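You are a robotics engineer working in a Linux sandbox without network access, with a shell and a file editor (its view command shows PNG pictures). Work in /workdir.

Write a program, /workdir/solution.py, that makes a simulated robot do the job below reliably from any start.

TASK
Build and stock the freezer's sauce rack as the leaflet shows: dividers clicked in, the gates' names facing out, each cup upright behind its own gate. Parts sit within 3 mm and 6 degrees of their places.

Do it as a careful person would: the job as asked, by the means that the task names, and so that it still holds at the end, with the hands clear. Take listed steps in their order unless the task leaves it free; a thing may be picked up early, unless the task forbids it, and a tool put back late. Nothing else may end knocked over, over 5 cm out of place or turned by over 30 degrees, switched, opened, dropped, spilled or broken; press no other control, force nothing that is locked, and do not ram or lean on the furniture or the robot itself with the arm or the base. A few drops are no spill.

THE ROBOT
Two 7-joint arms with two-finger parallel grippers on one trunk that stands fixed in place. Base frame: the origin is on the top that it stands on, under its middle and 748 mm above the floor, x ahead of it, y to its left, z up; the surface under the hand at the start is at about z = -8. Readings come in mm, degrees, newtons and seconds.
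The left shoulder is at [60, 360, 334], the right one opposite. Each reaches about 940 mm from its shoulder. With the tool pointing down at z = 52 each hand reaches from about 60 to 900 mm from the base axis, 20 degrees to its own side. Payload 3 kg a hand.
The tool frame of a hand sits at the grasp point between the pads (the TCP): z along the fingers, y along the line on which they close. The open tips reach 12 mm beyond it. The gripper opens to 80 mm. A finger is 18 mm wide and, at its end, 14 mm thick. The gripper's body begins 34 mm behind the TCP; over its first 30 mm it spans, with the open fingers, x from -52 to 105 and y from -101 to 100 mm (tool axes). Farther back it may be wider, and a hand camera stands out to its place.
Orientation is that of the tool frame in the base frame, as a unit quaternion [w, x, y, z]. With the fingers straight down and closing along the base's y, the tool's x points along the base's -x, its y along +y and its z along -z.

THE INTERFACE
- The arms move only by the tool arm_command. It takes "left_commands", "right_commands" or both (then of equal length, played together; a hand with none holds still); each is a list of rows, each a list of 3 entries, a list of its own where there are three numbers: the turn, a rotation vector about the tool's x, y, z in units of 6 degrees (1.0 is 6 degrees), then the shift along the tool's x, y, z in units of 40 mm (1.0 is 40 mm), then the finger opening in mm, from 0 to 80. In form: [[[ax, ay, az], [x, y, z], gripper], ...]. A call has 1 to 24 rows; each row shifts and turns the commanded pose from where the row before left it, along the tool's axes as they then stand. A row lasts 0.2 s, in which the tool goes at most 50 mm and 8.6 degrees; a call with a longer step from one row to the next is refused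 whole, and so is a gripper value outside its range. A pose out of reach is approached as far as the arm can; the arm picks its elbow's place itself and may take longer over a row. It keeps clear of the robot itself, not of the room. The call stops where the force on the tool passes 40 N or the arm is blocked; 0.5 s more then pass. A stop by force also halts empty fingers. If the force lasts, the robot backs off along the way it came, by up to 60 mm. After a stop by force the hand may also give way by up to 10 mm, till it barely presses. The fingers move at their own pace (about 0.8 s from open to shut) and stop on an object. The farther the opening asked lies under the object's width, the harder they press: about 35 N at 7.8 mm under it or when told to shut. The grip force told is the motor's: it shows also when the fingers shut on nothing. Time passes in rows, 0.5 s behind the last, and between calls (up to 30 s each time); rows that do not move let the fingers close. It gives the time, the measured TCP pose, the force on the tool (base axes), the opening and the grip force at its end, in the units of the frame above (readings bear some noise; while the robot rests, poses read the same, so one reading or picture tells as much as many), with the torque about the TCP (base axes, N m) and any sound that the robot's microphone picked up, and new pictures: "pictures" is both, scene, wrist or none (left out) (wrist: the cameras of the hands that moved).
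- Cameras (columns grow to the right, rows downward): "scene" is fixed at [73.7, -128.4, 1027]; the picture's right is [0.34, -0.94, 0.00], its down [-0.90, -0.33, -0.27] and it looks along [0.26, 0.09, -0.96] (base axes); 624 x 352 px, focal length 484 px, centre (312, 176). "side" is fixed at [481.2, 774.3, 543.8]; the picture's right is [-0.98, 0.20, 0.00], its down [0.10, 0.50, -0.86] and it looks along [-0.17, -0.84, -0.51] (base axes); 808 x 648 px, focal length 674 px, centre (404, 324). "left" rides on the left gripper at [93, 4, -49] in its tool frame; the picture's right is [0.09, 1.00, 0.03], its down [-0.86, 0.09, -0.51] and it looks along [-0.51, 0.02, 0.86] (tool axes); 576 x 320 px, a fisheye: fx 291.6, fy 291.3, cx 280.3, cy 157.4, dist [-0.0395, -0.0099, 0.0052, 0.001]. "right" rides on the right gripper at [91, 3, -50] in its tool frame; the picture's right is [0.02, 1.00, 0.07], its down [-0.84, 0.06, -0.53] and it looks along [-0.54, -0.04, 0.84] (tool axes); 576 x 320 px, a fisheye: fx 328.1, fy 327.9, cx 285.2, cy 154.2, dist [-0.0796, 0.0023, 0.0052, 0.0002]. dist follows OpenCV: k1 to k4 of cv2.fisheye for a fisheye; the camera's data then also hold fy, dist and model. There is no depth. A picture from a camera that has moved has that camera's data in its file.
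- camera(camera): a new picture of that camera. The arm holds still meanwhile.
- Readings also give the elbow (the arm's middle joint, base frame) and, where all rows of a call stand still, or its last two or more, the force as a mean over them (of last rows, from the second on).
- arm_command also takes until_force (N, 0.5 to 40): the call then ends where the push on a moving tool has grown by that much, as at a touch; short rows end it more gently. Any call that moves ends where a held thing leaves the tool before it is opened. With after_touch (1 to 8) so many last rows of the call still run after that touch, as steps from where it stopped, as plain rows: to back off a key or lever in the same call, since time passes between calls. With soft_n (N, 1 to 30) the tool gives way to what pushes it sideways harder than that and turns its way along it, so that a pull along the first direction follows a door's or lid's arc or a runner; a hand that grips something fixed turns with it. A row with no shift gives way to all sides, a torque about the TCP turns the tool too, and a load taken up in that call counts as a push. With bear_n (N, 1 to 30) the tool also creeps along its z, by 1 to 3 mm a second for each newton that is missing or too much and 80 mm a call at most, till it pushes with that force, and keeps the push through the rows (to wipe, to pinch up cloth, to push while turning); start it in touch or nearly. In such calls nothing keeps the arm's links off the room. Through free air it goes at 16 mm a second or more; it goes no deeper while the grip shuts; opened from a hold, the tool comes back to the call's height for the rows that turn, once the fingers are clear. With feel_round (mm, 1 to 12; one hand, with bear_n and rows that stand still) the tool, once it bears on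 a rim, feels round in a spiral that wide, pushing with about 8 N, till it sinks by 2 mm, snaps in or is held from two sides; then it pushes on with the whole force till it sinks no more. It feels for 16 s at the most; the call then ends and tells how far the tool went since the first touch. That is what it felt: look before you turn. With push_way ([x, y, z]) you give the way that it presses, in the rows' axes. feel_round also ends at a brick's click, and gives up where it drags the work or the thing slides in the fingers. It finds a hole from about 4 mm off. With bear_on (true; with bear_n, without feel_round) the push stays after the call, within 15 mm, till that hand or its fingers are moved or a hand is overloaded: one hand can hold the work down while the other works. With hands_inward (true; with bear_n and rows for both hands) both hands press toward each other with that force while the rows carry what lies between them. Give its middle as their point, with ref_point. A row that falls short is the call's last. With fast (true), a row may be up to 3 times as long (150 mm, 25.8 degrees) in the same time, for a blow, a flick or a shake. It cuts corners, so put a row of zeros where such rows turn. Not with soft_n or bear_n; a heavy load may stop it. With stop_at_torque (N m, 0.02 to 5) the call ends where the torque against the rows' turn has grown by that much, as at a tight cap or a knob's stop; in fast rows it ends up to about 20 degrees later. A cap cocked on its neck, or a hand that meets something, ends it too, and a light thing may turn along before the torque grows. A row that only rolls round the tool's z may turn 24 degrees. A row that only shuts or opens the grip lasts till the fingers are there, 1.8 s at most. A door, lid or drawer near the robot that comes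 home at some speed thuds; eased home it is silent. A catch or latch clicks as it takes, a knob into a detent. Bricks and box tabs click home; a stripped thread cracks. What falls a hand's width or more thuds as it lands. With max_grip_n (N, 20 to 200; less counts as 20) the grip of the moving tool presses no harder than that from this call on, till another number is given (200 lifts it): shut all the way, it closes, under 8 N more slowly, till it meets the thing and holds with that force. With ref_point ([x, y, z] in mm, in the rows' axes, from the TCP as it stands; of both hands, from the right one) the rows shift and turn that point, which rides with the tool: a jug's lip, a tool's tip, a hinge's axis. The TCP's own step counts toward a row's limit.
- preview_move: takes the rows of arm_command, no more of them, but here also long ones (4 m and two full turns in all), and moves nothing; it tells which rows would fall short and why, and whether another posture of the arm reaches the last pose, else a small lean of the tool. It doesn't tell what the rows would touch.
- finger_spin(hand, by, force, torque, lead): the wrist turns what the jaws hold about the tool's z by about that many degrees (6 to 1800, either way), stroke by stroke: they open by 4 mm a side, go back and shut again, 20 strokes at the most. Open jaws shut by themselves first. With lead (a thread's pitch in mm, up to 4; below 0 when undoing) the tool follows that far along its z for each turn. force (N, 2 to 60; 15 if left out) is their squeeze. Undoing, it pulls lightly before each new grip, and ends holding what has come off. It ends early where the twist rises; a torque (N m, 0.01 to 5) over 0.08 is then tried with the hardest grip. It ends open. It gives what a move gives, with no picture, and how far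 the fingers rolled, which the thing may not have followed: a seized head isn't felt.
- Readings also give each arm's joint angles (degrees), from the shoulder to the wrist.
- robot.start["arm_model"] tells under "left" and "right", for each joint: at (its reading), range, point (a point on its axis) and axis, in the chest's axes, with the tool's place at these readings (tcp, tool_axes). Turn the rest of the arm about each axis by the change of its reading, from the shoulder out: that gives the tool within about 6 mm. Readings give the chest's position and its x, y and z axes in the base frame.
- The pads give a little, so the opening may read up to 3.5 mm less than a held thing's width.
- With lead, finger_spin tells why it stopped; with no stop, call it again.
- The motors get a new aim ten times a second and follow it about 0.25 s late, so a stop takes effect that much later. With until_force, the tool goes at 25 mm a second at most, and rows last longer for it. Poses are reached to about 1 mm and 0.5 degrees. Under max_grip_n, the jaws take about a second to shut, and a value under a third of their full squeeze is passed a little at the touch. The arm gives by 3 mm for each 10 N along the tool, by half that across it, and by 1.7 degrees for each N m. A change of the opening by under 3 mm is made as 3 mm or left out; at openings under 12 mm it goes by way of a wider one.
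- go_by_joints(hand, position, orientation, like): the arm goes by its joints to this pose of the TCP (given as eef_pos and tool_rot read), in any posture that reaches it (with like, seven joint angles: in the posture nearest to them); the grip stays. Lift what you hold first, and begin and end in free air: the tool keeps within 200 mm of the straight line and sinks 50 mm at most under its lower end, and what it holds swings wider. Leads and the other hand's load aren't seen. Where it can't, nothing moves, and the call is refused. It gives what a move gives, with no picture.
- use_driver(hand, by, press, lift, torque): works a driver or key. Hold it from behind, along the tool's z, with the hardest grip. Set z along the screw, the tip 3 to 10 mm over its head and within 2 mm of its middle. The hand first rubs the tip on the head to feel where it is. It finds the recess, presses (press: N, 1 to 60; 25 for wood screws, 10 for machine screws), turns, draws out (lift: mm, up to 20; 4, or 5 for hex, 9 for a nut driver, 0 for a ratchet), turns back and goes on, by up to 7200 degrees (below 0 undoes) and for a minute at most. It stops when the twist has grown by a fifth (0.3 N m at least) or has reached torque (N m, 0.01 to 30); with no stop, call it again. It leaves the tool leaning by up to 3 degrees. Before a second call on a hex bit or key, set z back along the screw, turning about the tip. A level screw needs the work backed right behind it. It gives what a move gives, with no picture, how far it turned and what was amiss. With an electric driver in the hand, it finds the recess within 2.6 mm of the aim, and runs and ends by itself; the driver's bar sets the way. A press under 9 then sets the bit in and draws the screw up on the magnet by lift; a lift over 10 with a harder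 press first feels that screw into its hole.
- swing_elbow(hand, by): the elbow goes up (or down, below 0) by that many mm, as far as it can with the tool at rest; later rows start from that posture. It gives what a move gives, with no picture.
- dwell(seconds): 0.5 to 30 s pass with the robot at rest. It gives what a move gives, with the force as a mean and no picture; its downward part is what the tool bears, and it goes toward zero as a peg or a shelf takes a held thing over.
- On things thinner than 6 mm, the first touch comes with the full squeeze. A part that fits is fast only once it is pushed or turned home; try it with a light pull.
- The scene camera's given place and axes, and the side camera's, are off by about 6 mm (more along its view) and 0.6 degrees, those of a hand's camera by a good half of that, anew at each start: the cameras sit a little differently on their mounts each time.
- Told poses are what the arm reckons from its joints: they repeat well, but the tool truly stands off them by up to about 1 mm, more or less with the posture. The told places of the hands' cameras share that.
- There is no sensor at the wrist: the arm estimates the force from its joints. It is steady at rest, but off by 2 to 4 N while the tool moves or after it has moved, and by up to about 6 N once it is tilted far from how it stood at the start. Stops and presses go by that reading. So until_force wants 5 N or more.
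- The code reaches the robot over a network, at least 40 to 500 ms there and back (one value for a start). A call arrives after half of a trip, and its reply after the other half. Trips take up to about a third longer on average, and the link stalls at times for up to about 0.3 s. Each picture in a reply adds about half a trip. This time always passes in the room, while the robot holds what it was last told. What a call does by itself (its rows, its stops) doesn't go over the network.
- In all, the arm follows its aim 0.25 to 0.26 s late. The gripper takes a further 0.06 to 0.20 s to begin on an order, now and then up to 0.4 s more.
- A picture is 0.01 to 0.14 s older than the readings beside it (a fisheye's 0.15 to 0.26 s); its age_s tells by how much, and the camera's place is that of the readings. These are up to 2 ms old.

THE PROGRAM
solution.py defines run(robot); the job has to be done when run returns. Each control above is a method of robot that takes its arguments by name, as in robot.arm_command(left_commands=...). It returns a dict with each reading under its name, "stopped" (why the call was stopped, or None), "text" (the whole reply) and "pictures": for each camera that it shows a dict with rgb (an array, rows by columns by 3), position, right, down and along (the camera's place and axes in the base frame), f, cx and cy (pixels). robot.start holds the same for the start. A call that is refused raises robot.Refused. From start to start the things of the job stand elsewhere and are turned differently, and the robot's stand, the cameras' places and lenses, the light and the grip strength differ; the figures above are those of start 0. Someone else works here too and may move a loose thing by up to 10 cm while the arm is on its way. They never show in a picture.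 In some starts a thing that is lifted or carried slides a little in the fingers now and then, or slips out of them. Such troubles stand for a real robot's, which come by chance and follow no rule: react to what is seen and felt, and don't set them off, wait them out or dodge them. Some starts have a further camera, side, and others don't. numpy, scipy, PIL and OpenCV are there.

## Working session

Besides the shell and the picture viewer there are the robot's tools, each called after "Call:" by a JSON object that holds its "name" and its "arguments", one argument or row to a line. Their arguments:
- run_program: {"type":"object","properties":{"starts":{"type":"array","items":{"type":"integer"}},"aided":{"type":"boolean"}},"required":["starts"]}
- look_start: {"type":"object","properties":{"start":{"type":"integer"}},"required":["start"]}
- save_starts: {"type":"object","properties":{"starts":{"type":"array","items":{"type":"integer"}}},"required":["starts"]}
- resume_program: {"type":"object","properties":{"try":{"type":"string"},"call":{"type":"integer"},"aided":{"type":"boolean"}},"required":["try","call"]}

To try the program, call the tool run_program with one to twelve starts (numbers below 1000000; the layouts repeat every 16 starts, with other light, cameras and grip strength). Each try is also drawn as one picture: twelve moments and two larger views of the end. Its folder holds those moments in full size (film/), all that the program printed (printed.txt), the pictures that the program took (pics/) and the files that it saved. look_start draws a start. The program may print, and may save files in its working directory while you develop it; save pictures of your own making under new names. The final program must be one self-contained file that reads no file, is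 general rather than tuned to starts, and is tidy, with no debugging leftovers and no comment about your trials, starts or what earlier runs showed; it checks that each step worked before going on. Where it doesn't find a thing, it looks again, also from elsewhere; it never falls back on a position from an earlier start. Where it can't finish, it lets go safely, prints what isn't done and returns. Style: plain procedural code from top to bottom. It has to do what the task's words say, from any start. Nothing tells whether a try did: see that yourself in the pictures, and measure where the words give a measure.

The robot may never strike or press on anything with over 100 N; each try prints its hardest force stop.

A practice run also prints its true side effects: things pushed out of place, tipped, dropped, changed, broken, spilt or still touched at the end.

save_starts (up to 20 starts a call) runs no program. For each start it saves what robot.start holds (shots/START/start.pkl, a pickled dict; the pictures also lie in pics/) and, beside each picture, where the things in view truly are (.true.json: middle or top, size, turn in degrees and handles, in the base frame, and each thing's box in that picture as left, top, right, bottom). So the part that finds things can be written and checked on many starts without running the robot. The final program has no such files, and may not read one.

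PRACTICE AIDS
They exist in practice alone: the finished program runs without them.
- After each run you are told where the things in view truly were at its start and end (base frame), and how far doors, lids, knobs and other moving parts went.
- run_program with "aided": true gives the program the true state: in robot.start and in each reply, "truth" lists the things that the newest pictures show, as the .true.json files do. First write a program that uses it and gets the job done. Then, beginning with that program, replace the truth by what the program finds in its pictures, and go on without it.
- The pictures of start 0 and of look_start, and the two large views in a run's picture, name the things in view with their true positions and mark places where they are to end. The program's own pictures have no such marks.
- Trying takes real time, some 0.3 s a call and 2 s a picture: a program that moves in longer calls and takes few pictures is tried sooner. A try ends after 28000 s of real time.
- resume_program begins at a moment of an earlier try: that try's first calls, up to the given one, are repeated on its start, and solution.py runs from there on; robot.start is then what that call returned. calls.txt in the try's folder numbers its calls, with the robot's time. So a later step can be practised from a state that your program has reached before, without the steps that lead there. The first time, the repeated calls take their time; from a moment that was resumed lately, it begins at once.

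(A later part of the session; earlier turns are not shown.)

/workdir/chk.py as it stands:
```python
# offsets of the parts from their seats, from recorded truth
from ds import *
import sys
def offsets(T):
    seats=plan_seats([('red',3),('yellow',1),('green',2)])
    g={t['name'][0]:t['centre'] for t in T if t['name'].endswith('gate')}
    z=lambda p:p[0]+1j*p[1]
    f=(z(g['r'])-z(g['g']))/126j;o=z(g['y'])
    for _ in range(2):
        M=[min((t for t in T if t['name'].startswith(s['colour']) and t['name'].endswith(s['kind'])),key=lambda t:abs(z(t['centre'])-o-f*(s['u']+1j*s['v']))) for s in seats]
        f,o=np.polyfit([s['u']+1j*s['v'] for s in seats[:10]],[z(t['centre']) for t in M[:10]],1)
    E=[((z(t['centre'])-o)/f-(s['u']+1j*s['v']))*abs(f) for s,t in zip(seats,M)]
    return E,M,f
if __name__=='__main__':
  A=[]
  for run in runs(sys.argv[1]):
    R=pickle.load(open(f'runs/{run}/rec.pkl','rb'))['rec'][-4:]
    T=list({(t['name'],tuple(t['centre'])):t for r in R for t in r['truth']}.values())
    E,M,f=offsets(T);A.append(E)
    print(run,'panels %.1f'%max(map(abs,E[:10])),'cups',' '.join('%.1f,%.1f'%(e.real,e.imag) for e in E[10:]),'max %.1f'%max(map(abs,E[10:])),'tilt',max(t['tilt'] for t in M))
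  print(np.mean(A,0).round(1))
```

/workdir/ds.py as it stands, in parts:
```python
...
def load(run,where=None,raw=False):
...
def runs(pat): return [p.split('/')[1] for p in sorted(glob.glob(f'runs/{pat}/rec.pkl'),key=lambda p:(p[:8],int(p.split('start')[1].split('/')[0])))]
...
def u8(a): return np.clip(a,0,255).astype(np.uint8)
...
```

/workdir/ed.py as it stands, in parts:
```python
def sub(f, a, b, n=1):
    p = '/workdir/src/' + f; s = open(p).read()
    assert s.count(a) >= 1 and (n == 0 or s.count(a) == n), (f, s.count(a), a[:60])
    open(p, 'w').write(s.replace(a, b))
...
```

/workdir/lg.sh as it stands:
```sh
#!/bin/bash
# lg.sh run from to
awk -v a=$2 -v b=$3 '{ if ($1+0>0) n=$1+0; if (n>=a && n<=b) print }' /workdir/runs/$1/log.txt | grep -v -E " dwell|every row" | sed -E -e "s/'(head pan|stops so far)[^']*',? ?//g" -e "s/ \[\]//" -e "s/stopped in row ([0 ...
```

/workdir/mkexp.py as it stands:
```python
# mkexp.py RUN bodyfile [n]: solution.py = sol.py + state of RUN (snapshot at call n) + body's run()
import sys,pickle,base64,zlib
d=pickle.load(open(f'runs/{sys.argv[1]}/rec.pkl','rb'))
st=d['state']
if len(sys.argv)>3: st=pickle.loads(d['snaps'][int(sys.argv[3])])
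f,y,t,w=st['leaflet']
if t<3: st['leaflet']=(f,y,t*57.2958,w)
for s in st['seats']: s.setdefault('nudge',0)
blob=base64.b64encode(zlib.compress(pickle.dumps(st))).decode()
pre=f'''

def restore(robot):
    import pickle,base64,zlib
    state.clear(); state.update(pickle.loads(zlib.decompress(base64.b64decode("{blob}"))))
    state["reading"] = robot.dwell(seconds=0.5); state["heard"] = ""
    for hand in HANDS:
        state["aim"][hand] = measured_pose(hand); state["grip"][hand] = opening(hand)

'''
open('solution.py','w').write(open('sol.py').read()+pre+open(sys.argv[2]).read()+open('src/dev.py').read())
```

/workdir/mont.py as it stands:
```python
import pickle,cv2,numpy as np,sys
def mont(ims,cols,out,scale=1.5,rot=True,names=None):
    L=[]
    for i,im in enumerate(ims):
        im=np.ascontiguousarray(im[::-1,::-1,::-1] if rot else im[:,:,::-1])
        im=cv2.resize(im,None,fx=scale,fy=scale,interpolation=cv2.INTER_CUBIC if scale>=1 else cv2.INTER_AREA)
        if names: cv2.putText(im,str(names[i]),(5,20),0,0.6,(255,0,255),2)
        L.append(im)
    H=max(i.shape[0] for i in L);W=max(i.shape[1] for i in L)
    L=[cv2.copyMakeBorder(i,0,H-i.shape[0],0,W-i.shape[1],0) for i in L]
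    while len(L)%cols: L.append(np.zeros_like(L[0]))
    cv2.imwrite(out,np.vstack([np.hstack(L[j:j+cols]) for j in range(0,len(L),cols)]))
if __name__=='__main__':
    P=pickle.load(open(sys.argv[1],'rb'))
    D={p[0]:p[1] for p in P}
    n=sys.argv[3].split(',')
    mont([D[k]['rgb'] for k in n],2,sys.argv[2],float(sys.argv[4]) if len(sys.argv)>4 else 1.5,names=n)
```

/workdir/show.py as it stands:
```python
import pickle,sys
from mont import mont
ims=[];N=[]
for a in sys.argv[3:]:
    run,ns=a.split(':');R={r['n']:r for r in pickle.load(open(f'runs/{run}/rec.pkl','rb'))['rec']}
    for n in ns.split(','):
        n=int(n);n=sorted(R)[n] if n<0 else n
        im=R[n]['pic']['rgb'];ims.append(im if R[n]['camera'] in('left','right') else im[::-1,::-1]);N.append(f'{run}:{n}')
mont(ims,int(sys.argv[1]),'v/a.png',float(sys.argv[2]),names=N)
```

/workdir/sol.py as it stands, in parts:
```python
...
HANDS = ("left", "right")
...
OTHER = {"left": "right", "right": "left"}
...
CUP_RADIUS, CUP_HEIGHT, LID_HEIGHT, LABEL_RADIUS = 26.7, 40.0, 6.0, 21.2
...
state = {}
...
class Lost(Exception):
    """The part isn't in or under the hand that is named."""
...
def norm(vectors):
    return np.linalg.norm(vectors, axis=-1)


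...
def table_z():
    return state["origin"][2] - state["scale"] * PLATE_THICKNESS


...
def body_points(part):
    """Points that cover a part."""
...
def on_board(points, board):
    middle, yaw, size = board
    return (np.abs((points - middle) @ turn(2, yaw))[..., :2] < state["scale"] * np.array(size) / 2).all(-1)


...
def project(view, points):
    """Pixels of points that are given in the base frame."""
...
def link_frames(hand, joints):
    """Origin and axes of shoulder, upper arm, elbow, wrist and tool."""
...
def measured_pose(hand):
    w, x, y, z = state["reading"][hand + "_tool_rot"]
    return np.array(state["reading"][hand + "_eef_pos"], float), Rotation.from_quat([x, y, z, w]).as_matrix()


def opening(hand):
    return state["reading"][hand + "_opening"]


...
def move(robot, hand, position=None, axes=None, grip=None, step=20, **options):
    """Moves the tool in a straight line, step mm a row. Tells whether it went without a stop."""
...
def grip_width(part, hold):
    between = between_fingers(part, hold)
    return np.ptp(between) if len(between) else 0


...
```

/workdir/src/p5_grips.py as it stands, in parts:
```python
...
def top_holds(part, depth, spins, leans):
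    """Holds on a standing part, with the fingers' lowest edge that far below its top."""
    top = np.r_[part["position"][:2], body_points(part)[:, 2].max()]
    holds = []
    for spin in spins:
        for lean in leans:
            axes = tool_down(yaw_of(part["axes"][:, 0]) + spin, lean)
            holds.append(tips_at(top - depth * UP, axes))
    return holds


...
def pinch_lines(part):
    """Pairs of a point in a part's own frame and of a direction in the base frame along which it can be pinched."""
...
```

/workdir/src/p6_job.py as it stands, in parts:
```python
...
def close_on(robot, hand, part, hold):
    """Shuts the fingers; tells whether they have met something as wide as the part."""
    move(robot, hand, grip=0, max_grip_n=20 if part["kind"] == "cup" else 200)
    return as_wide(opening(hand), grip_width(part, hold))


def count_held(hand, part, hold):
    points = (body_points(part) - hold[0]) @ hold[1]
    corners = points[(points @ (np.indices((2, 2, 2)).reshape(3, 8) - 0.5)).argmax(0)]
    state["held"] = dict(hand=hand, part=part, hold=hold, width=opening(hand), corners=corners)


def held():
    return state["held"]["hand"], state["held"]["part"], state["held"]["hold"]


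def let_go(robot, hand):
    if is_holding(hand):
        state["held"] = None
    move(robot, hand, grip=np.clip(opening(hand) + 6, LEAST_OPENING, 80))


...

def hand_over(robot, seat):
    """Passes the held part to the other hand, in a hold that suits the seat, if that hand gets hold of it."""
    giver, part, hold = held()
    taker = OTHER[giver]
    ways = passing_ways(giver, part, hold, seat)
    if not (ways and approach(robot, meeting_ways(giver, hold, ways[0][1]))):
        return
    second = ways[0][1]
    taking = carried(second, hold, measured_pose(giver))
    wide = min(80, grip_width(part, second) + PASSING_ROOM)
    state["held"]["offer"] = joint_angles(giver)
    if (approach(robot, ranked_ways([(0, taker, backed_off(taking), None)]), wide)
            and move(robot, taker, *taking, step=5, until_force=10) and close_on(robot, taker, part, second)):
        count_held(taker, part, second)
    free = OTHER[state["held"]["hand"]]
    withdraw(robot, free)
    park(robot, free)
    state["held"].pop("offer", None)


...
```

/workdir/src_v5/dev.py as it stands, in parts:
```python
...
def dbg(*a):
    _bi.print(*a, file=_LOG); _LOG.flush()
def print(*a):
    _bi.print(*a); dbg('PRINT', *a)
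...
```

```bash
cd /workdir; python3 chk.py '026_start6[23567]'; grep -c PRACTICE runs/026*/log.txt | tr '\n' ' '; for r in 62 64; do echo "== $r"; python3 ev.py 026_start$r | sed 's/ C..\[[^ ]*//g' | cut -c1-170; done;  grep -E "CHECK (offset|yellow cup)" runs/026_start62/log.txt | tail -14
```

```text
026_start62 panels 0.9 cups -3.4,0.5 -0.6,-0.5 -0.1,0.9 -0.9,0.5 -1.2,0.6 0.2,0.8 max 3.4 tilt 0
026_start63 panels 0.7 cups 0.5,0.4 1.0,-0.6 -0.3,-1.0 -0.7,-0.4 0.2,-0.6 0.7,1.2 max 1.3 tilt 0
026_start65 panels 0.8 cups -0.6,0.3 -0.6,0.2 -1.3,-0.2 -0.6,1.2 0.3,0.2 -0.2,0.9 max 1.4 tilt 0
026_start66 panels 0.8 cups -1.6,0.2 -0.3,-0.1 0.0,0.4 -0.7,0.1 0.0,-0.7 -0.6,-0.1 max 1.6 tilt 0
026_start67 panels 0.5 cups 0.1,-1.4 0.5,-1.3 0.6,-0.7 0.7,-0.1 0.5,-0.1 -0.1,-0.8 max 1.4 tilt 0
[-0. +0.j  -0.2+0.j  -0.1-0.2j  0.1-0.1j -0.3+0.j  -0.1+0.j   0.1-0.j   0. -0.j   0.3+0.2j  0.1-0.j  -1. +0.j  -0. -0.5j -0.2-0.1j -0.4+0.3j -0. -0.1j -0. +0.4j]
runs/026_start62/log.txt:5 runs/026_start63/log.txt:4 runs/026_start64/log.txt:4 runs/026_start65/log.txt:2 runs/026_start66/log.txt:2 runs/026_start67/log.txt:3 == 62
130 white divider seat seat r pick131 o4.0 DROP1.0 S152(wd 0.86 t8/0 e5) S161(wd 0.75 t0/0 e1)
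163 white divider seat seat r pick164 o4.0 SLIP168 S182(wd 0.84 t0/0 e1) S191(wd 0.83 t0/0 e1)
241 white divider seat seat r pick242 o4.0 DROP0.14 S265(wd 0.78 t8/0 e5) S279(wd 0.76 t0/0 e4)
412 green gate seat seat l pick413 o4.0 set418 follow433 check439
484 black stop seat seat r pick485 o4.0 DROP0.98 S505(bs 0.64 t172/37 e2) S514(bs 0.61 t0/37 e16)
516 black stop seat seat r pick517 o4.0 set522 follow540 check544 S565(bs 0.59 t55/38 e1) S574(bs 0.61 t53/38 e4)
577 black stop fall seat l pick578 o4.0 set584 follow620 set623 follow711 check715 S737(bs 0.68 t57/39 e5) S746(bs 0.77 t0/39 e14)
748 black stop seat seat r pick749 o4.0 set754 follow763 check767 S788(bs 0.66 t0/35 e13) S797(bs 0.72 t38/35 e2)
799 black stop fall seat r pick800 o4.0 set806 follow824 check828
842 yellow cup seat seat l pick843 o52.2 DROP0.89 S871(yc 0.82 t172/81 e3) S880(yc 0.82 t180/81 e5)
882 yellow cup fall pass r pick883 SLIP885 o27.4 S899(yc 0.78 t180/81 e4) S908(yc 0.79 t172/81 e3)
911 yellow cup fall pass l pick912 o29.4 S929(yc 0.80 t172/81 e3) S938(yc 0.79 t180/81 e5)
940 yellow cup fall pass r pick941 o22.0 S957(yc 0.82 t166/81 e3) S967(yc 0.80 t78/81 e2)
970 yellow cup fall None r pick971 o42.0 lay976 S993(yc 0.84 t78/80 e1) S1006(yc 0.87 t77/80 e1)
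1008 yellow cup fall pass l pick1009 o43.1 R hand1013 R o50.0 set1025
1067 red cup seat seat r pick1068 o51.7 set1079 R R R R
1123 red cup seat seat l pick1124 o52.1 DROP0.0 S1154(rc 1.07 t0/0 e1) S1167(rc 1.09 t0/0 e1)
1222 green cup seat seat l pick1223 o52.1 set1234 follow1246 check1251 Co[1.33
1281 red cup slide [-0.91 -1.68  0.  ] check1282 Co[0.59 Co[0.99 follow1287 check1292 Co[0.04 Co[0.32 Co[1.04 Co[0.27 Co[0.53 Co[0.91
== 64
137 white divider seat seat r pick138 o3.9 DROP0.45 S157(wd 0.97 t93/89 e2) S166(wd 0.98 t91/89 e2)
168 white divider fall pass l pick169 o40.2 hand176 o3.9 set186 snap
264 green gate seat seat r pick265 o3.9 set270 follow279 check284
329 black stop fetc stan r pick330 o52.3 DROP0.4 S348(bs 0.84 t90/180 e5) S357(bs 0.77 t8/180 e6)
505 black stop seat seat r pick506 o0.0 S520(bs 0.70 t72/75 e6) S531(bs 0.65 t89/75 e7)
535 black stop fall pass r pick536 o0.0 S554(bs 0.57 t104/94 e18) S568(bs 0.56 t96/94 e1)
570 black stop fall None l pick571 o51.9 lay578 S595(bs 0.98 t94/94 e0) S604(bs 0.98 t93/94 e1)
606 black stop fall pass l pick607 o52.6 hand614 o3.9 set624 follow633 check638
652 yellow cup seat seat l pick653 o51.9 DROP0.29 S682(yc 0.89 t89/80 e6) S695(yc 0.82 t88/80 e4)
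697 yellow cup fall pass l pick698 SLIP700 o6.6 S716(yc 0.80 t93/81 e5) S730(yc 0.82 t88/81 e5)
732 yellow cup fall pass l pick733 o0.8 S752(yc 0.81 t87/81 e7) S766(yc 0.84 t89/81 e5)
769 yellow cup fall pass l pick770 o0.0 S790(yc 0.84 t94/80 e8) S802(yc 0.83 t87/80 e5)
805 yellow cup fall pass l pick806 SLIP808 o8.2 S826(yc 0.85 t99/81 e7) S839(yc 0.81 t88/81 e5)
842 yellow cup fall pass l pick843 o0.0 S863(yc 0.85 t98/81 e7) S874(yc 0.81 t88/81 e5)
877 yellow cup fall pass l pick878 o44.9 hand883 o49.9 set892
917 red cup seat seat r pick918 o51.9 DROP1.0 S946(rc 0.69 t80/80 e3) S957(rc 0.81 t78/80 e2)
960 red cup fall None l pick961 o43.3 lay966 S985(rc 0.81 t78/81 e1) S998(rc 0.88 t81/81 e1)
1002 red cup fall seat r pick1003 o48.0 SLIP1006 S1020(rc 0.81 t80/81 e1) S1033(rc 0.87 t81/81 e1)
1035 red cup fall pass l pick1036 o43.3 hand1041 o47.6 lay1050 S1072(rc 0.72 t81/81 e1) S1085(rc 0.75 t81/81 e1)
1087 red cup fall pass l pick1088 o39.4 hand1093 o46.4 lay1103 S1125(rc 0.70 t82/81 e1) S1138(rc 0.72 t81/81 e2)
1140 red cup fall pass l pick1141 o39.0 hand1146 o46.0 lay1155 S1177(rc 0.66 t0/0 e1) S1188(rc 0.68 t180/0 e4)
1190 red cup fall pass r pick1191 o1.6 S1205(rc 0.56 t0/0 e2) S1214(rc 0.58 t0/0 e2)
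1218 red cup seat seat l pick1219 S1235(rc 0.56 t78/81 e1) S1246(rc 0.72 t81/81 e1)
1248 red cup fall pass l pick1249 o38.2 S1268(rc 0.70 t81/81 e1) S1281(rc 0.72 t82/81 e1)
1283 red cup fall pass l pick1284 o38.2 S1302(rc 0.70 t81/81 e0) S1315(rc 0.72 t81/81 e1)
1317 red cup fall pass l pick1318 o41.0 hand1323 o46.4 lay1332 S1353(rc 0.68 t79/81 e1) S1366(rc 0.72 t80/81 e1)
1370 red cup fall pass r pick1371 o38.6 hand1376 o45.6 lay1385 S1403(rc 0.65 t80/81 e1) S1416(rc 0.70 t80/81 e1)
1420 red cup fall pass r pick1421 o38.2 S1437(rc 0.65 t81/81 e1) S1450(rc 0.69 t78/81 e2)
1454 red cup fall pass r pick1455 o38.2 S1471(rc 0.66 t81/81 e1) S1484(rc 0.69 t79/81 e2)
1486 red cup fall None l pick1487 o42.1 lay1492 S1511(rc 0.75 t81/81 e2) S1524(rc 0.82 t78/81 e3)
1526 red cup fall pass l pick1527 o35.9 S1546(rc 0.75 t81/81 e3) S1559(rc 0.81 t77/81 e3)
1561 red cup fall pass l pick1562 o35.1 S1581(rc 0.74 t81/81 e3) S1594(rc 0.81 t78/81 e3)
1596 red cup fall pass l pick1597 o45.2 hand1602 o46.8 lay1612 S1633(rc 0.66 t79/81 e3) S1646(rc 0.67 t80/81 e3)
1650 red cup fall pass r pick1651 o41.7 hand1656 o45.2 lay1667 S1686(rc 0.60 t78/81 e3) S1699(rc 0.59 t78/81 e4)
1701 red cup fall None l pick1702 o41.3 lay1707 S1726(rc 0.62 t79/82 e3) S1739(rc 0.62 t77/82 e3)
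1741 red cup fall None l pick1742 o41.0 lay1747 S1766(rc 0.65 t78/82 e4) S1779(rc 0.64 t78/82 e3)
1781 red cup fall None l pick1782 o41.3 lay1787 S1806(rc 0.66 t79/82 e3) S1819(rc 0.64 t77/82 e3)
1821 red cup fall None l pick1822 o41.3 lay1827 S1846(rc 0.66 t78/82 e4) S1859(rc 0.65 t79/82 e3)
Traceback (most recent call last):
PRINT Not done: the cups don't go into place. Still out of the rack: red cup, red cup, red cup, green cup, green cup.
CHECK yellow cup [0.98] False
CHECK offset [2.05 1.33 0.  ]
CHECK offset [0.01 2.93 0.  ]
CHECK offset [-0.35  1.11  0.  ]
CHECK offset [0.91 1.68 0.  ]
CHECK offset [-1.03  0.59  0.  ]
CHECK offset [0.6  0.99 0.  ]
CHECK yellow cup [0.97] False
CHECK offset [ 0.04 -0.35  0.  ]
CHECK offset [-0.12  0.32  0.  ]
CHECK offset [-0.27  1.04  0.  ]
CHECK offset [-0.12  0.27  0.  ]
CHECK offset [-0.98  0.53  0.  ]
CHECK offset [0.45 0.91 0.  ]
```

```bash
cd /workdir && grep -E "^follow|BRING.*slide" runs/026_start62/log.txt | tail -9 | cut -c1-200; cat > t35.py <<'P'
from ds import *
V=load('026_start62');last=None
for v in V:
    if v['n']>830:
        for t in v['truth']:
            if t['name'].startswith('yellow') and t['name'].endswith('cup'):
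                k=(t['centre'],t.get('size'),t['tilt'])
                if k!=last: print(v['n'],v['where'][:30],k)
                last=k
print([v['n'] for v in V[-8:]])
P
python3 t35.py; python3 show.py 2 1.3 026_start62:-4,-3,-2,-1
```

```text
follow 9 0.4823284867925178 0.6879999497639209 (277.22075260585405-41.200194515427995j) 9.439165539548183 [277.76 -41.27   5.82] 9.464860917657738
follow 6 0.5857760789115055 1.047573246763694 (277.18819870476545-40.430726134399606j) 9.471464456132558 [277.76 -41.27   5.82] 9.464860917657738
follow 6 6.417633628413 4.345220367348676 (279.58090315002744-38.25610058937261j) 7.343553718327287 [277.19 -40.43   5.82] 9.471464456132558
follow 5 0.4082277806693247 0.5668157753039189 (277.2067518026666-40.28356255085086j) 9.162390922453243 [277.19 -40.43   5.82] 9.471464456132558
follow 6 0.7835416458424322 0.7130274841678 (277.20909260869644-40.74262082346028j) 9.423722880172342 [277.19 -40.43   5.82] 9.471464456132558
follow 5 0.28421651869508857 0.6524303956774071 (277.28249209898803-40.87970932249593j) 9.385150669141158 [277.19 -40.43   5.82] 9.471464456132558
BRING yellow cup slide [-2.05 -1.33 -0.  ]
BRING red cup slide [-0.01 -2.93  0.  ]
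BRING red cup slide [-0.91 -1.68  0.  ]
831 look<check_seats ([298.0, -236.0, 13.0], [55.0, 55.0, 42.0], 0)
862 look<look_from_three_sides<fin ([309.0, -41.0, 30.0], [55.0, 55.0, 42.0], 81)
891 look<look_from_three_sides<fin ([309.0, -43.0, 30.0], [55.0, 55.0, 42.0], 81)
920 look<look_from_three_sides<fin ([309.0, -41.0, 30.0], [55.0, 55.0, 42.0], 81)
949 look<look_from_three_sides<fin ([315.0, -40.0, 30.0], [55.0, 55.0, 42.0], 81)
985 look<look_from_three_sides<fin ([286.0, -219.0, 17.0], [55.0, 55.0, 42.0], 80)
1033 measure_cup<set_down<seat_held ([307.0, -35.0, 27.0], [55.0, 55.0, 42.0], 0)
1291 look<follow_plate<check_seats ([305.0, -37.0, 27.0], [55.0, 55.0, 42.0], 0)
[1250, 1255, 1258, 1262, 1291, 1296, 1299, 1303]
```

View /workdir/v/a.png

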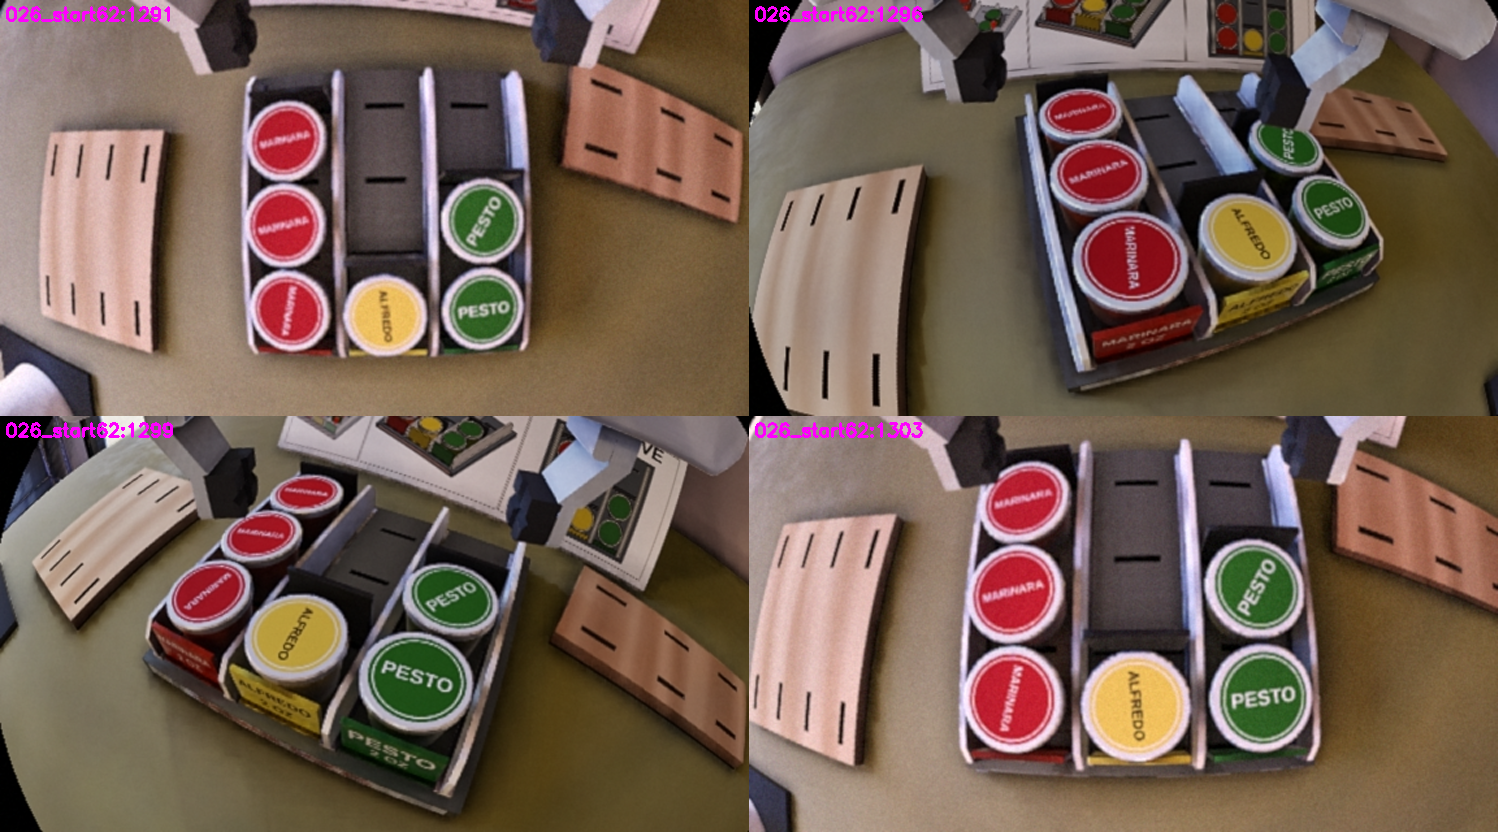

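```bash
cd /workdir && cat > t36.py <<'P'
from ds import *
V={v['n']:v for v in load('026_start64')};ims=[];N=[]
for n in (957,998,1033,1085,1138,1188,1214,1246,1315,1416,1524,1646,1699,1859):
    ks=[k for k in V if k<=n][-3:]
    for k in ks[:2]:
        v=V[k];T=[t for t in v['truth'] if t['name'].startswith('red') and t['name'].endswith('cup')]
        t=max(T,key=lambda t:t['tilt']-norm(project(v,np.array(t['centre']))-[288,160])/100)
        x,y=project(v,np.array(t['centre']));ims.append(cv2.getRectSubPix(u8(v['rgb']),(140,140),(float(x),float(y))));N.append(str(k))
mont(ims,7,'v/a.png',1.5,names=N)
P
python3 t36.py; grep -nE "limit at|crack|thud" runs/026_start64/log.txt | cut -c1-170; W=170 ./lg.sh 026_start64 1035 1056
```

```text
969:1046 1941.1 arm r close_on<hand_over<bring [337.8, -35.0, 174.9] F [-0.1, -0.3, 1.3] o 47.6 16.4 q [9, 14, 18, 139, 61, 76, -80] ['heard: crack']
1107:1193 2274.2 arm r close_on<pick_up<bring [400.1, -292.7, 48.2] F [-1.6, -0.3, 0.1] o 1.6 0.0 q [-1, 12, 10, 156, 18, 25, 22] ['stopped in row 1 (right hand): the for
BRING red cup fall pass l
1036 1916.3 arm l pick_up [275.3,-249.7,113.9] F [-0.5,-1.7,2.1] o 64.7 0.1 
1037 1920.1 arm l pick_up [275.2,-249.6,35.4] F [-1.4,0.4,2.2] o 64.7 0.0 
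1038 1921.7 arm l close_on [275.2,-249.4,34.9] F [-1.4,0.3,2.3] o 43.3 17.2 
1039 1923.0 arm l pick_up [274.6,-249.3,50.4] F [-0.2,0.1,1.5] o 43.3 17.6 
1040 1924.6 arm l rise [274.8,-249.3,113.7] F [0.4,0.9,-0.7] o 43.3 17.3 
1041 1929.2 go_ l approach [330.0,0.2,170.1] F [-0.3,-1.3,2.6] o 43.3 17.2 
1043 1931.0 arm r approach [455.4,-415.7,378.1] F [-0.3,0.3,1.3] o 73.3 0.1 
1044 1933.4 go_ r approach [416.3,-113.4,220.6] F [-1.0,-0.2,0.4] o 73.3 0.1 
1045 1938.8 arm r hand_over [337.9,-35.2,174.8] F [0.5,-1.3,0.7] o 73.3 0.0 
1046 1941.1 arm r close_on [337.8,-35.0,174.9] F [-0.1,-0.3,1.3] o 47.6 16.4 ['heard: crack']
1047 1942.1 arm r let_go [337.7,-34.9,174.7] F [-0.1,-0.8,1.2] o 53.8 0.1 
1048 1945.2 arm r withdraw [417.0,-113.3,220.7] F [-0.7,0.0,1.1] o 53.8 0.0 
1049 1947.7 go_ r park [456.0,-416.0,378.0] F [-0.5,-0.1,2.0] o 53.8 0.0 
1050 1950.5 go_ l approach [433.2,-3.4,167.8] F [-0.8,-0.4,2.5] o 39.8 19.4 
1051 1952.4 go_ l approach [279.9,-236.5,120.1] F [-0.4,-0.3,2.6] o 39.8 18.7 
1053 1957.9 arm l lay_down [279.2,-236.3,47.4] F [1.2,0.3,0.7] o 39.8 19.1 
1054 1959.7 arm l lay_down [279.5,-237.0,36.7] F [0.4,0.5,4.6] o 39.4 18.5 ["TOUCH
1055 1961.0 arm l let_go [279.6,-236.7,36.6] F [-0.7,0.2,3.4] o 45.6 0.0 
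1056 1962.8 arm l rise [279.2,-235.8,121.2] F [1.1,-0.4,1.1] o 45.6 0.1 
```

View /workdir/v/a.png

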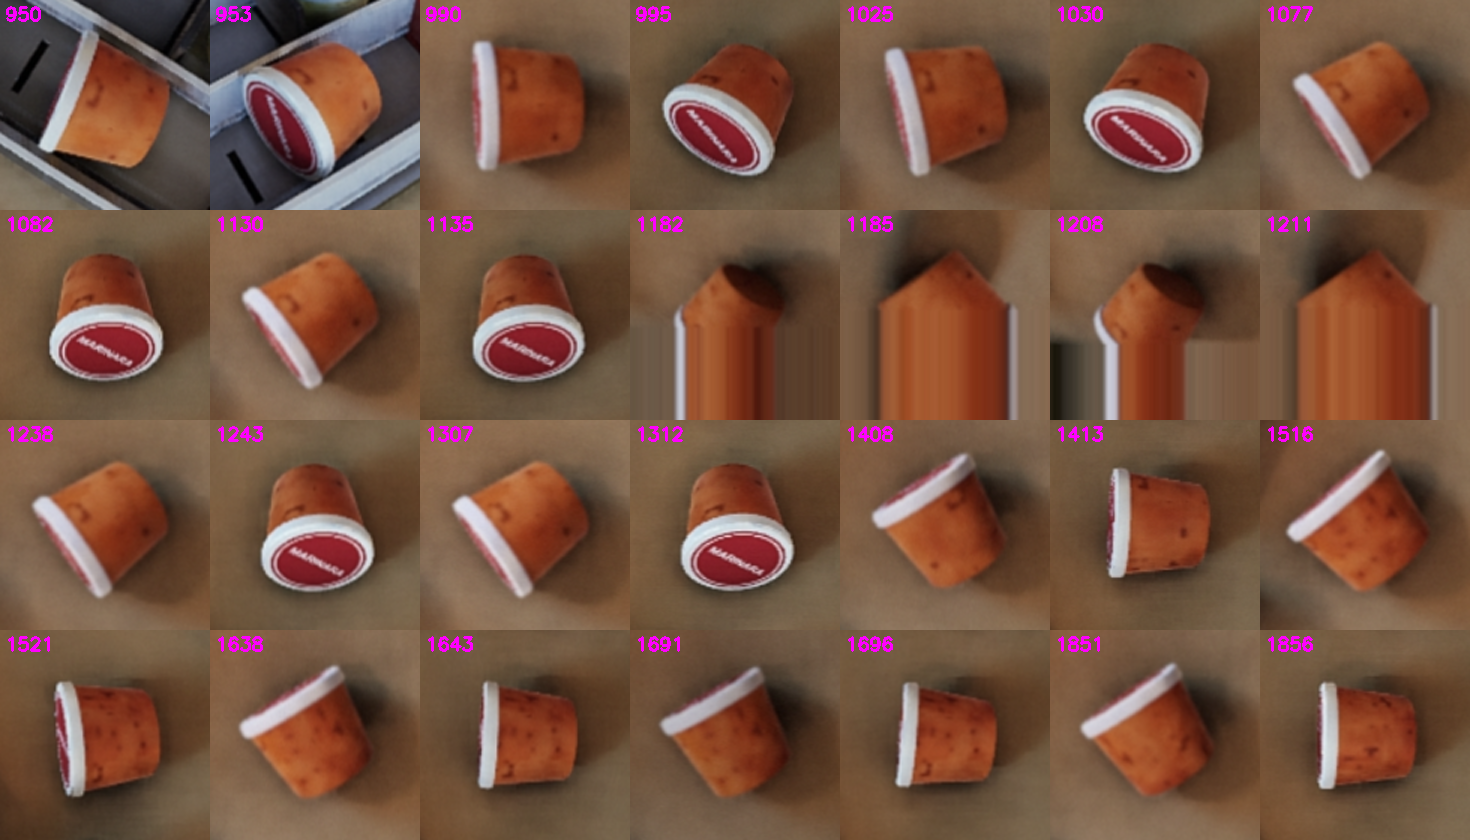

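```bash
cd /workdir && grep -l crack runs/*/log.txt; cat > t37.py <<'P'
from ds import *
import re
for run in runs('01[2-9]*')+runs('02*'):
    L=open(f'runs/{run}/log.txt').read().split('\n');q={};o={};d=None
    for i,l in enumerate(L):
        m=re.match(r'(\d+) [\d.]+ \S+ ([lr]) (\S+) .* o ([\d.]+) ([\d.]+) q (\[.*?\])',l)
        if not m: continue
        h={'l':'left','r':'right'}[m[2]];q[h]=np.array(eval(m[6]),float);o[h]=(float(m[4]),float(m[5]))
        if m[3].startswith('close_on<hand_over') and o[h][0]>30:
            if d is None: d=pickle.load(open(f'runs/{run}/rec.pkl','rb'));state.update(d['state'])
            st=pickle.loads(d['snaps'][int(m[1])-1]);H=st['held'];p=H['part']
            if p['kind']!='cup':continue
            a,b=[link_frames(k,q[k])[4][1] for k in HANDS]
            nxt=next(re.search(r' o ([\d.]+)',x)[1] for x in L[i+1:] if re.match(r'\d+ [\d.]+ \S+ '+m[2]+' ',x))
            print(run,m[1],'ang %.0f'%np.degrees(np.arccos(abs(a[:,1]@b[:,1]))),'giver',o[OTHER[h]],'w %.1f'%grip_width(p,H['hold']),'axial %.1f'%abs(H['hold'][1][:,1]@p['axes'][:,1]),'taker',o[h],'then',nxt,'of %.1f'%(53.4*state['scale']),'crack' in l)
P
python3 t37.py
```

```text
runs/026_start64/log.txt
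015_start18 625 ang 29 giver (43.2, 18.7) w 45.8 axial 0.0 taker (49.3, 17.7) then 49.6 of 53.0 False
015_start25 723 ang 33 giver (45.2, 15.7) w 47.7 axial 0.0 taker (51.3, 17.9) then 51.7 of 55.4 False
016_start20 740 ang 15 giver (42.1, 19.5) w 44.0 axial 0.0 taker (50.7, 19.3) then 51.1 of 54.6 False
016_start20 836 ang 11 giver (42.5, 20.4) w 43.9 axial 0.0 taker (50.7, 19.7) then 51.5 of 54.6 False
016_start23 1139 ang 21 giver (43.2, 17.8) w 43.7 axial 0.0 taker (47.9, 18.4) then 48.3 of 52.6 False
021_start46 880 ang 1 giver (43.6, 17.5) w 44.7 axial 0.0 taker (51.1, 17.3) then 51.8 of 55.4 False
021_start47 564 ang 18 giver (42.2, 19.7) w 43.9 axial 0.0 taker (50.8, 19.8) then 51.1 of 54.5 False
021_start47 717 ang 16 giver (42.8, 18.8) w 44.0 axial 0.0 taker (50.8, 19.0) then 51.1 of 54.5 False
021_start49 636 ang 16 giver (42.6, 17.9) w 43.4 axial 0.0 taker (48.9, 17.4) then 49.4 of 53.8 False
023_start47 197 ang 14 giver (45.0, 18.4) w 45.5 axial 0.0 taker (50.5, 18.3) then 51.1 of 54.5 False
023_start47 254 ang 88 giver (40.9, 20.4) w 42.5 axial 1.0 taker (53.0, 19.2) then 51.5 of 54.5 False
023_start47 313 ang 21 giver (42.8, 19.5) w 43.8 axial 0.0 taker (51.1, 16.3) then 51.1 of 54.5 False
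023_start47 343 ang 21 giver (41.9, 17.8) w 43.8 axial 0.0 taker (50.5, 19.0) then 51.1 of 54.5 False
026_start62 1021 ang 15 giver (42.9, 17.5) w 44.7 axial 0.0 taker (50.0, 17.2) then 50.5 of 55.5 False
026_start64 888 ang 1 giver (44.9, 17.9) w 46.0 axial 0.0 taker (49.9, 18.2) then 50.3 of 55.0 False
026_start64 1046 ang 2 giver (43.3, 17.2) w 44.4 axial 0.0 taker (47.6, 16.4) then 53.8 of 55.0 True
026_start64 1099 ang 16 giver (39.4, 18.8) w 44.4 axial 0.0 taker (46.4, 17.9) then 52.6 of 55.0 False
026_start64 1151 ang 2 giver (39.0, 18.5) w 44.4 axial 0.0 taker (46.0, 17.4) then 51.9 of 55.0 False
026_start64 1328 ang 18 giver (40.6, 19.0) w 45.9 axial 0.0 taker (46.4, 19.0) then 52.6 of 55.0 False
026_start64 1381 ang 16 giver (38.6, 19.2) w 44.4 axial 0.0 taker (45.6, 18.8) then 51.9 of 55.0 False
026_start64 1608 ang 15 giver (45.2, 17.9) w 46.0 axial 0.0 taker (46.8, 17.8) then 52.3 of 55.0 False
026_start64 1663 ang 0 giver (41.7, 17.2) w 46.0 axial 0.0 taker (45.2, 17.8) then 51.1 of 55.0 False
```

```bash
cd /workdir && grep -n -A9 "BRING yellow cup" runs/025_start58/log.txt | cut -c1-130; cat > v/body4.py <<'P'
def run(robot):
    restore(robot)
    hand = min(HANDS, key=lambda h: measured_pose(h)[0][2])
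    w = 2 * CUP_RADIUS * state["scale"]
    for under in (0.5, 1, 1.5, 2, 2.5, 3, 3.5, 4, 6, w):
        move(robot, hand, grip=w - under, max_grip_n=20)
        a = opening(hand), state["reading"][hand + "_grasp_force"]
        r = robot.dwell(seconds=1)
        dbg("T", w, under, a, r[hand + "_opening"], r[hand + "_grasp_force"])
        move(robot, hand, grip=w + 12)
P
```

```text
308:BRING yellow cup fetc stan l
309-332 615.7 arm l pick_up<bring [213.3, -411.3, 116.5] F [0.4, -2.5, -3.2] o 75.9 0.1 q [52, 65, 35, 62, 5, 57, 88] 
310-333 616.7 arm l measure_cup<pick_up<bring [213.3, -411.3, 116.6] F [0.4, -2.5, -3.1] o 75.9 0.1 q [52, 65, 35, 62, 5, 57, 88] 
311-335 camera left measure_cup<pick_up<bring
312-336 619.6 arm l measure_cup<pick_up<bring [213.0, -411.0, 61.5] F [-0.5, -2.7, -1.3] o 75.9 0.0 q [53, 71, 34, 59, 4, 55, 86] 
313-338 camera left measure_cup<pick_up<bring
314-339 623.0 arm l pick_up<bring [214.8, -410.9, 39.1] F [-0.3, -0.4, -0.4] o 75.9 0.1 q [54, 74, 33, 56, 4, 54, 85] 
315-340 625.2 arm l close_on<pick_up<bring [215.1, -411.0, 39.5] F [-0.3, -0.5, -0.1] o 52.8 15.5 q [54, 74, 33, 56, 4, 54, 85] 
316-341 626.8 arm l pick_up<bring [215.2, -410.4, 54.7] F [-0.8, -1.3, -2.6] o 52.8 15.2 q [54, 72, 33, 58, 5, 55, 86] 
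317-342 628.5 arm l rise<pick_up<bring [215.4, -411.2, 117.2] F [-0.9, -1.3, -2.5] o 52.8 15.3 q [52, 65, 34, 62, 6, 57, 88] 
--
330:BRING yellow cup seat seat l
331-357 654.1 arm l pick_up<bring [460.5, 374.5, 122.0] F [-0.9, -2.1, -0.7] o 75.7 0.1 q [-2, 0, -1, 156, 0, 23, 13] 
332-358 655.1 arm l measure_cup<pick_up<bring [460.5, 374.5, 122.0] F [-0.9, -2.1, -0.7] o 75.7 0.1 q [-2, 0, -1, 156, 0, 23, 13] 
333-360 camera left measure_cup<pick_up<bring
334-361 658.0 arm l measure_cup<pick_up<bring [460.3, 374.8, 65.7] F [0.9, -2.2, -0.2] o 75.7 0.2 q [-7, 12, 4, 155, -3, 14, 15] 
335-363 camera left measure_cup<pick_up<bring
336-364 661.4 arm l pick_up<bring [459.8, 375.2, 44.1] F [0.2, -0.5, 0.7] o 75.7 0.1 q [-6, 16, 3, 154, -4, 10, 15] 
337-365 663.6 arm l close_on<pick_up<bring [459.8, 375.2, 44.3] F [0.4, -0.4, 0.9] o 52.6 15.4 q [-6, 16, 3, 154, -4, 10, 16] 
338-366 665.2 arm l pick_up<bring [459.8, 374.6, 60.0] F [-0.2, -1.3, -1.0] o 52.6 15.9 q [-6, 13, 4, 155, -3, 12, 15] 
339-367 666.9 arm l rise<pick_up<bring [459.5, 374.9, 122.2] F [-0.6, -1.1, -1.8] o 52.6 16.1 q [-7, 0, 5, 156, 0, 23, 13] 
--
516:BRING yellow cup slide [0.2  1.59 0.  ]
517-549 943.0 arm r slide<centre_cup<check_seats [295.4, -31.0, 73.5] F [-0.5, 0.3, 0.6] o 0.0 22.0 q [38, 11, 14, 155, -10, 15, 3
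518-550 945.6 arm r slide<centre_cup<check_seats [295.9, -31.3, 66.0] F [0.3, -0.1, 0.6] o 0.0 21.8 q [39, 12, 13, 154, -11, 14, 3
519-551 946.6 arm r slide<centre_cup<check_seats [295.9, -31.3, 65.9] F [-0.7, -1.4, 6.1] o 0.0 21.6 q [39, 12, 13, 154, -11, 14, 
520-552 947.5 arm r slide<centre_cup<check_seats [296.8, -29.9, 65.9] F [-1.2, -2.5, 6.6] o 0.0 21.8 q [39, 12, 13, 154, -11, 14, 
521-553 948.9 arm r rise<slide<centre_cup<check_seats [296.1, -29.7, 103.1] F [0.1, 0.1, -2.0] o 0.0 21.8 q [37, 5, 17, 155, -4, 2
522-CHECK offset [-0.7  -1.27  0.  ]
523-CHECK offset [-0.07 -0.3   0.  ]
524-CHECK offset [-0.59 -1.12  0.  ]
525-CHECK offset [-0.98 -1.06  0.  ]
```

```bash
cd /workdir && python3 mkexp.py 025_start58 v/body4.py 364
```

```text
(no output)
```

Call:
{"name": "resume_program", "arguments": {
  "try": "025_start58",
  "call": 364,
  "aided": true
}}

```text
start 58: the program ran to its end; ended at 708 s after 31 calls; force stops 0; side effects: the hand isn't clear of lane alfredo0; picture: runs/027_start58/film.png
truly, at the start (base frame, mm): red marinara gate middle [474.0, -311.0, 24.0], turned 96.0 degrees; black back stop middle [482.0, -390.0, 31.0], turned 96.0 degrees; red marinara cup middle [269.0, -293.0, 19.0], turned -83.0 degrees; red marinara cup middle [191.0, -155.0, 19.0], turned -59.0 degrees; red marinara cup middle [362.0, -198.0, 19.0], turned -65.0 degrees; yellow alfredo gate middle [524.0, -225.0, 24.0], turned 96.0 degrees; black back stop middle [533.0, -304.0, 31.0], turned -80.0 degrees; yellow alfredo cup middle [211.0, -412.0, 19.0], turned -118.0 degrees; green pesto gate middle [465.0, -232.0, 24.0], turned 97.0 degrees; black back stop middle [542.0, -384.0, 31.0], turned 93.0 degrees; green pesto cup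 middle [370.0, -282.0, 19.0], turned -112.0 degrees; green pesto cup middle [321.0, -429.0, 19.0], turned -77.0 degrees; white divider middle [352.0, 283.0, 23.0], turned 85.0 degrees; white divider middle [348.0, 238.0, 23.0], turned 85.0 degrees; white divider middle [344.0, 192.0, 23.0], turned 85.0 degrees; white divider middle [340.0, 146.0, 23.0], turned 85.0 degrees
truly, at the end (base frame, mm): red marinara gate middle [261.0, 35.0, 23.0], turned -87.0 degrees; black back stop middle [328.0, -28.0, 31.0], turned 93.0 degrees; red marinara cup middle [269.0, -293.0, 19.0], turned -83.0 degrees; red marinara cup middle [191.0, -155.0, 19.0], turned -59.0 degrees; red marinara cup middle [362.0, -198.0, 19.0], turned -65.0 degrees; yellow alfredo gate middle [264.0, -31.0, 23.0], turned -87.0 degrees; black back stop middle [440.0, 44.0, 31.0], turned 93.0 degrees; yellow alfredo cup middle [460.0, 375.0, 19.0], turned -140.0 degrees; green pesto gate middle [268.0, -97.0, 23.0], turned -87.0 degrees; black back stop middle [389.0, -90.0, 31.0], turned 93.0 degrees; green pesto cup middle [370.0, -282.0, 19.0], turned -112.0 degrees; green pesto cup middle [321.0, -429.0, 19.0], turned -77.0 degrees; white divider middle [356.0, 73.0, 23.0], turned 93.0 degrees; white divider middle [360.0, 7.0, 23.0], turned 93.0 degrees; white divider middle [364.0, -59.0, 23.0], turned 93.0 degrees; white divider middle [367.0, -125.0, 23.0], turned 93.0 degrees
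```

```bash
cd /workdir && grep -E "^T" runs/027_start58/log.txt
```

```text
T 55.8055835533376 0.5 (55.7, 0.1) 55.7 0.1
T 55.8055835533376 1 (55.2, 0.4) 55.2 1.4
T 55.8055835533376 1.5 (55.0, 2.1) 55.0 2.6
T 55.8055835533376 2 (52.1, 22.0) 52.1 21.8
T 55.8055835533376 2.5 (55.7, 0.2) 54.3 4.5
T 55.8055835533376 3 (54.1, 4.8) 54.1 4.3
T 55.8055835533376 3.5 (53.9, 6.1) 53.9 7.1
T 55.8055835533376 4 (53.5, 9.7) 53.5 9.2
T 55.8055835533376 6 (52.8, 13.6) 52.8 13.2
T 55.8055835533376 55.8055835533376 (52.6, 15.7) 52.6 16.4
```

```bash
cd /workdir && cat > t38.py <<'P'
from ds import *
import sys,re
ims=[];N=[]
for a in sys.argv[1:]:
    run,ns=a.split(':');V={v['n']:v for v in load(run)};S=pickle.load(open(f'runs/{run}/rec.pkl','rb'))['snaps']
    for n in map(int,ns.split(',')):
        old=pickle.loads(S[n-1])['parts'];st=pickle.loads(S[n]);state.update(st)
        p=next(p for p,o in zip(st['parts'],old) if norm(p['position']-o['position'])>0)
        t=min((t for t in V[n]['truth'] if t['name'].endswith(p['kind'])),key=lambda t:norm(t['centre']-p['position']));print(n,p['position'],p['axes'][:,1],t['centre'],t['tilt'],table_z())
        for k in [k for k in V if k<=n][-3:]:
            v=V[k];c=project(v,body_points(p).mean(0));im=cv2.resize(cv2.getRectSubPix(u8(v['rgb']),(150,150),tuple(map(float,c))),None,fx=1.7,fy=1.7)
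            for q in (project(v,body_points(p))-c+75)*1.7: cv2.circle(im,q.astype(int).tolist(),0,(0,0,255),2)
            ims.append(im);N.append(str(k))
mont(ims,6,'v/a.png',1,names=N)
P
python3 t38.py 026_start64:695,766 026_start62:880,1006; W=150 ./lg.sh 026_start64 697 701;  W=150 ./lg.sh 026_start64 770 773
```

```text
695 [ 341.7 -258.    21.2] [ 1.  -0.2  0. ] [321.0, -253.0, 17.0] 80 -7.599778984730333
766 [ 355.1 -267.6   21. ] [ 1.  -0.3  0. ] [335.0, -262.0, 16.0] 81 -7.599778984730333
880 [303.8 -38.3   9.1] [-0.   0.1 -1. ] [309.0, -41.0, 30.0] 81 -7.995988664366776
1006 [ 287.1 -198.4   21. ] [0.  1.  0.2] [286.0, -219.0, 17.0] 80 -7.995988664366776
BRING yellow cup fall pass l
698 1172.8 arm l pick_up [313.5,-251.5,116.9] F [-1.7,-1.0,3.4] o 64.0 0.1 
699 1176.5 arm l pick_up [313.5,-252.3,42.1] F [-1.6,0.1,2.3] o 64.0 0.0 
700 1179.0 arm l close_on [312.9,-254.9,49.9] F [-1.3,0.7,6.5] o 6.6 0.1 ['stopped in row 1 (left hand): the held thing left the tool; the commanded p
701 1180.9 arm l let_go [312.7,-255.2,50.9] F [-1.8,0.3,2.1] o 12.9 0.0 
770 1348.7 arm l pick_up [327.0,-260.6,116.9] F [-0.8,0.0,1.7] o 64.0 0.1 
771 1352.4 arm l pick_up [326.9,-260.8,42.4] F [-1.4,1.7,1.9] o 64.0 0.1 
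772 1355.8 arm l close_on [326.5,-262.6,49.7] F [-1.6,2.5,15.0] o 0.0 0.0 
773 1357.2 arm l let_go [326.5,-263.3,50.6] F [-0.5,0.4,4.6] o 12.1 0.0 
```

View /workdir/v/a.png

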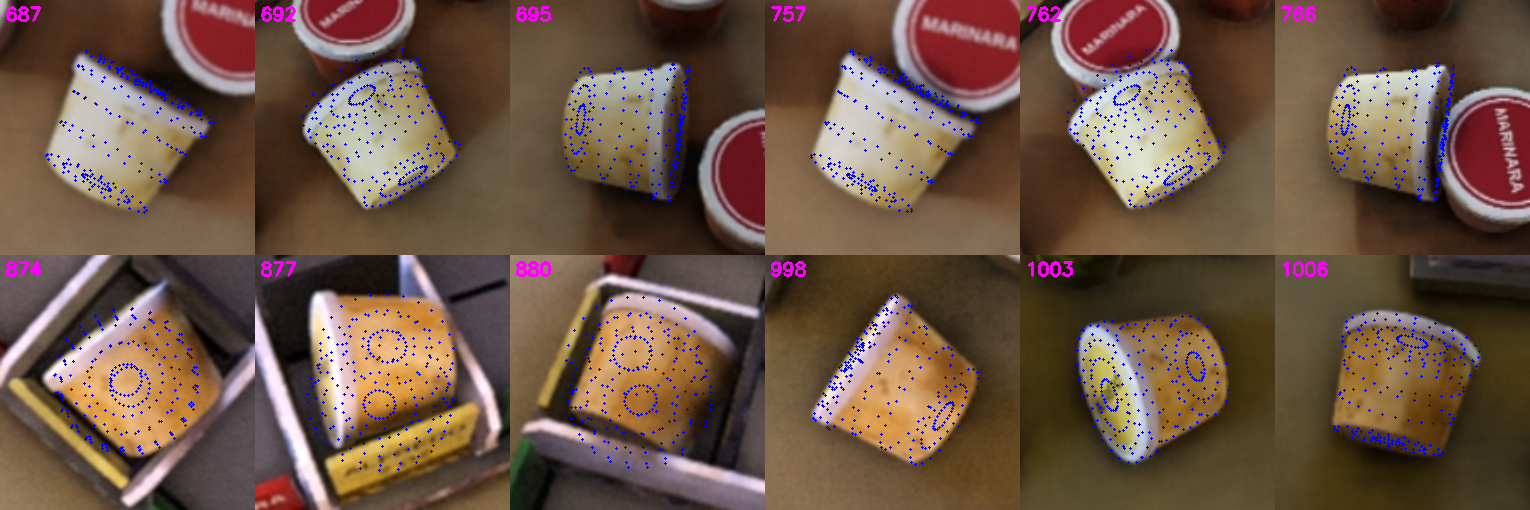

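```bash
cd /workdir && python3 - <<'P'
from ed import *
sub('p5_grips.py','''    holds = []
    for (point, line), higher in product(pinch_lines(part), (-6, 9) if part["kind"] == "cup" else (0,)):
''','''    # A cup is taken below its middle, except where the rack's walls may leave no room for that.
    cup_heights = (-6, 9) if on_board(part["position"], state["boards"][0]) else (-6,)
    holds = []
    for (point, line), higher in product(pinch_lines(part), cup_heights if part["kind"] == "cup" else (0,)):
''')
sub('p6_job.py','''def hand_over(robot, seat):''','''def take_over(robot, taker, second):
    """Shuts the fingers on what the other hand holds; on a cup only lightly at first, as two squeezes would crush it."""
    giver, part, _ = held()
    if part["kind"] == "cup":
        move(robot, taker, grip=grip_width(part, second) - 4, max_grip_n=20)
        if robot.dwell(seconds=1.5)[taker + "_grasp_force"] < 2:
            return
        let_go(robot, giver)
    if close_on(robot, taker, part, second):
        count_held(taker, part, second)
    elif not state["held"]:
        raise Lost(taker)


def hand_over(robot, seat):''')
sub('p6_job.py','''            and move(robot, taker, *taking, step=5, until_force=10) and close_on(robot, taker, part, second)):
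        count_held(taker, part, second)
''','''            and move(robot, taker, *taking, step=5, until_force=10)):
        take_over(robot, taker, second)
''')
sub('p6_job.py','"""Shuts the fingers on what the other hand holds; on a cup only lightly at first, as two squeezes would crush it."""','"""Shuts the fingers on what the other hand holds; on a cup lightly at first, as two squeezes would crush it."""')
P
./drop.sh "cup=.6"
```

```text
(no output)
```

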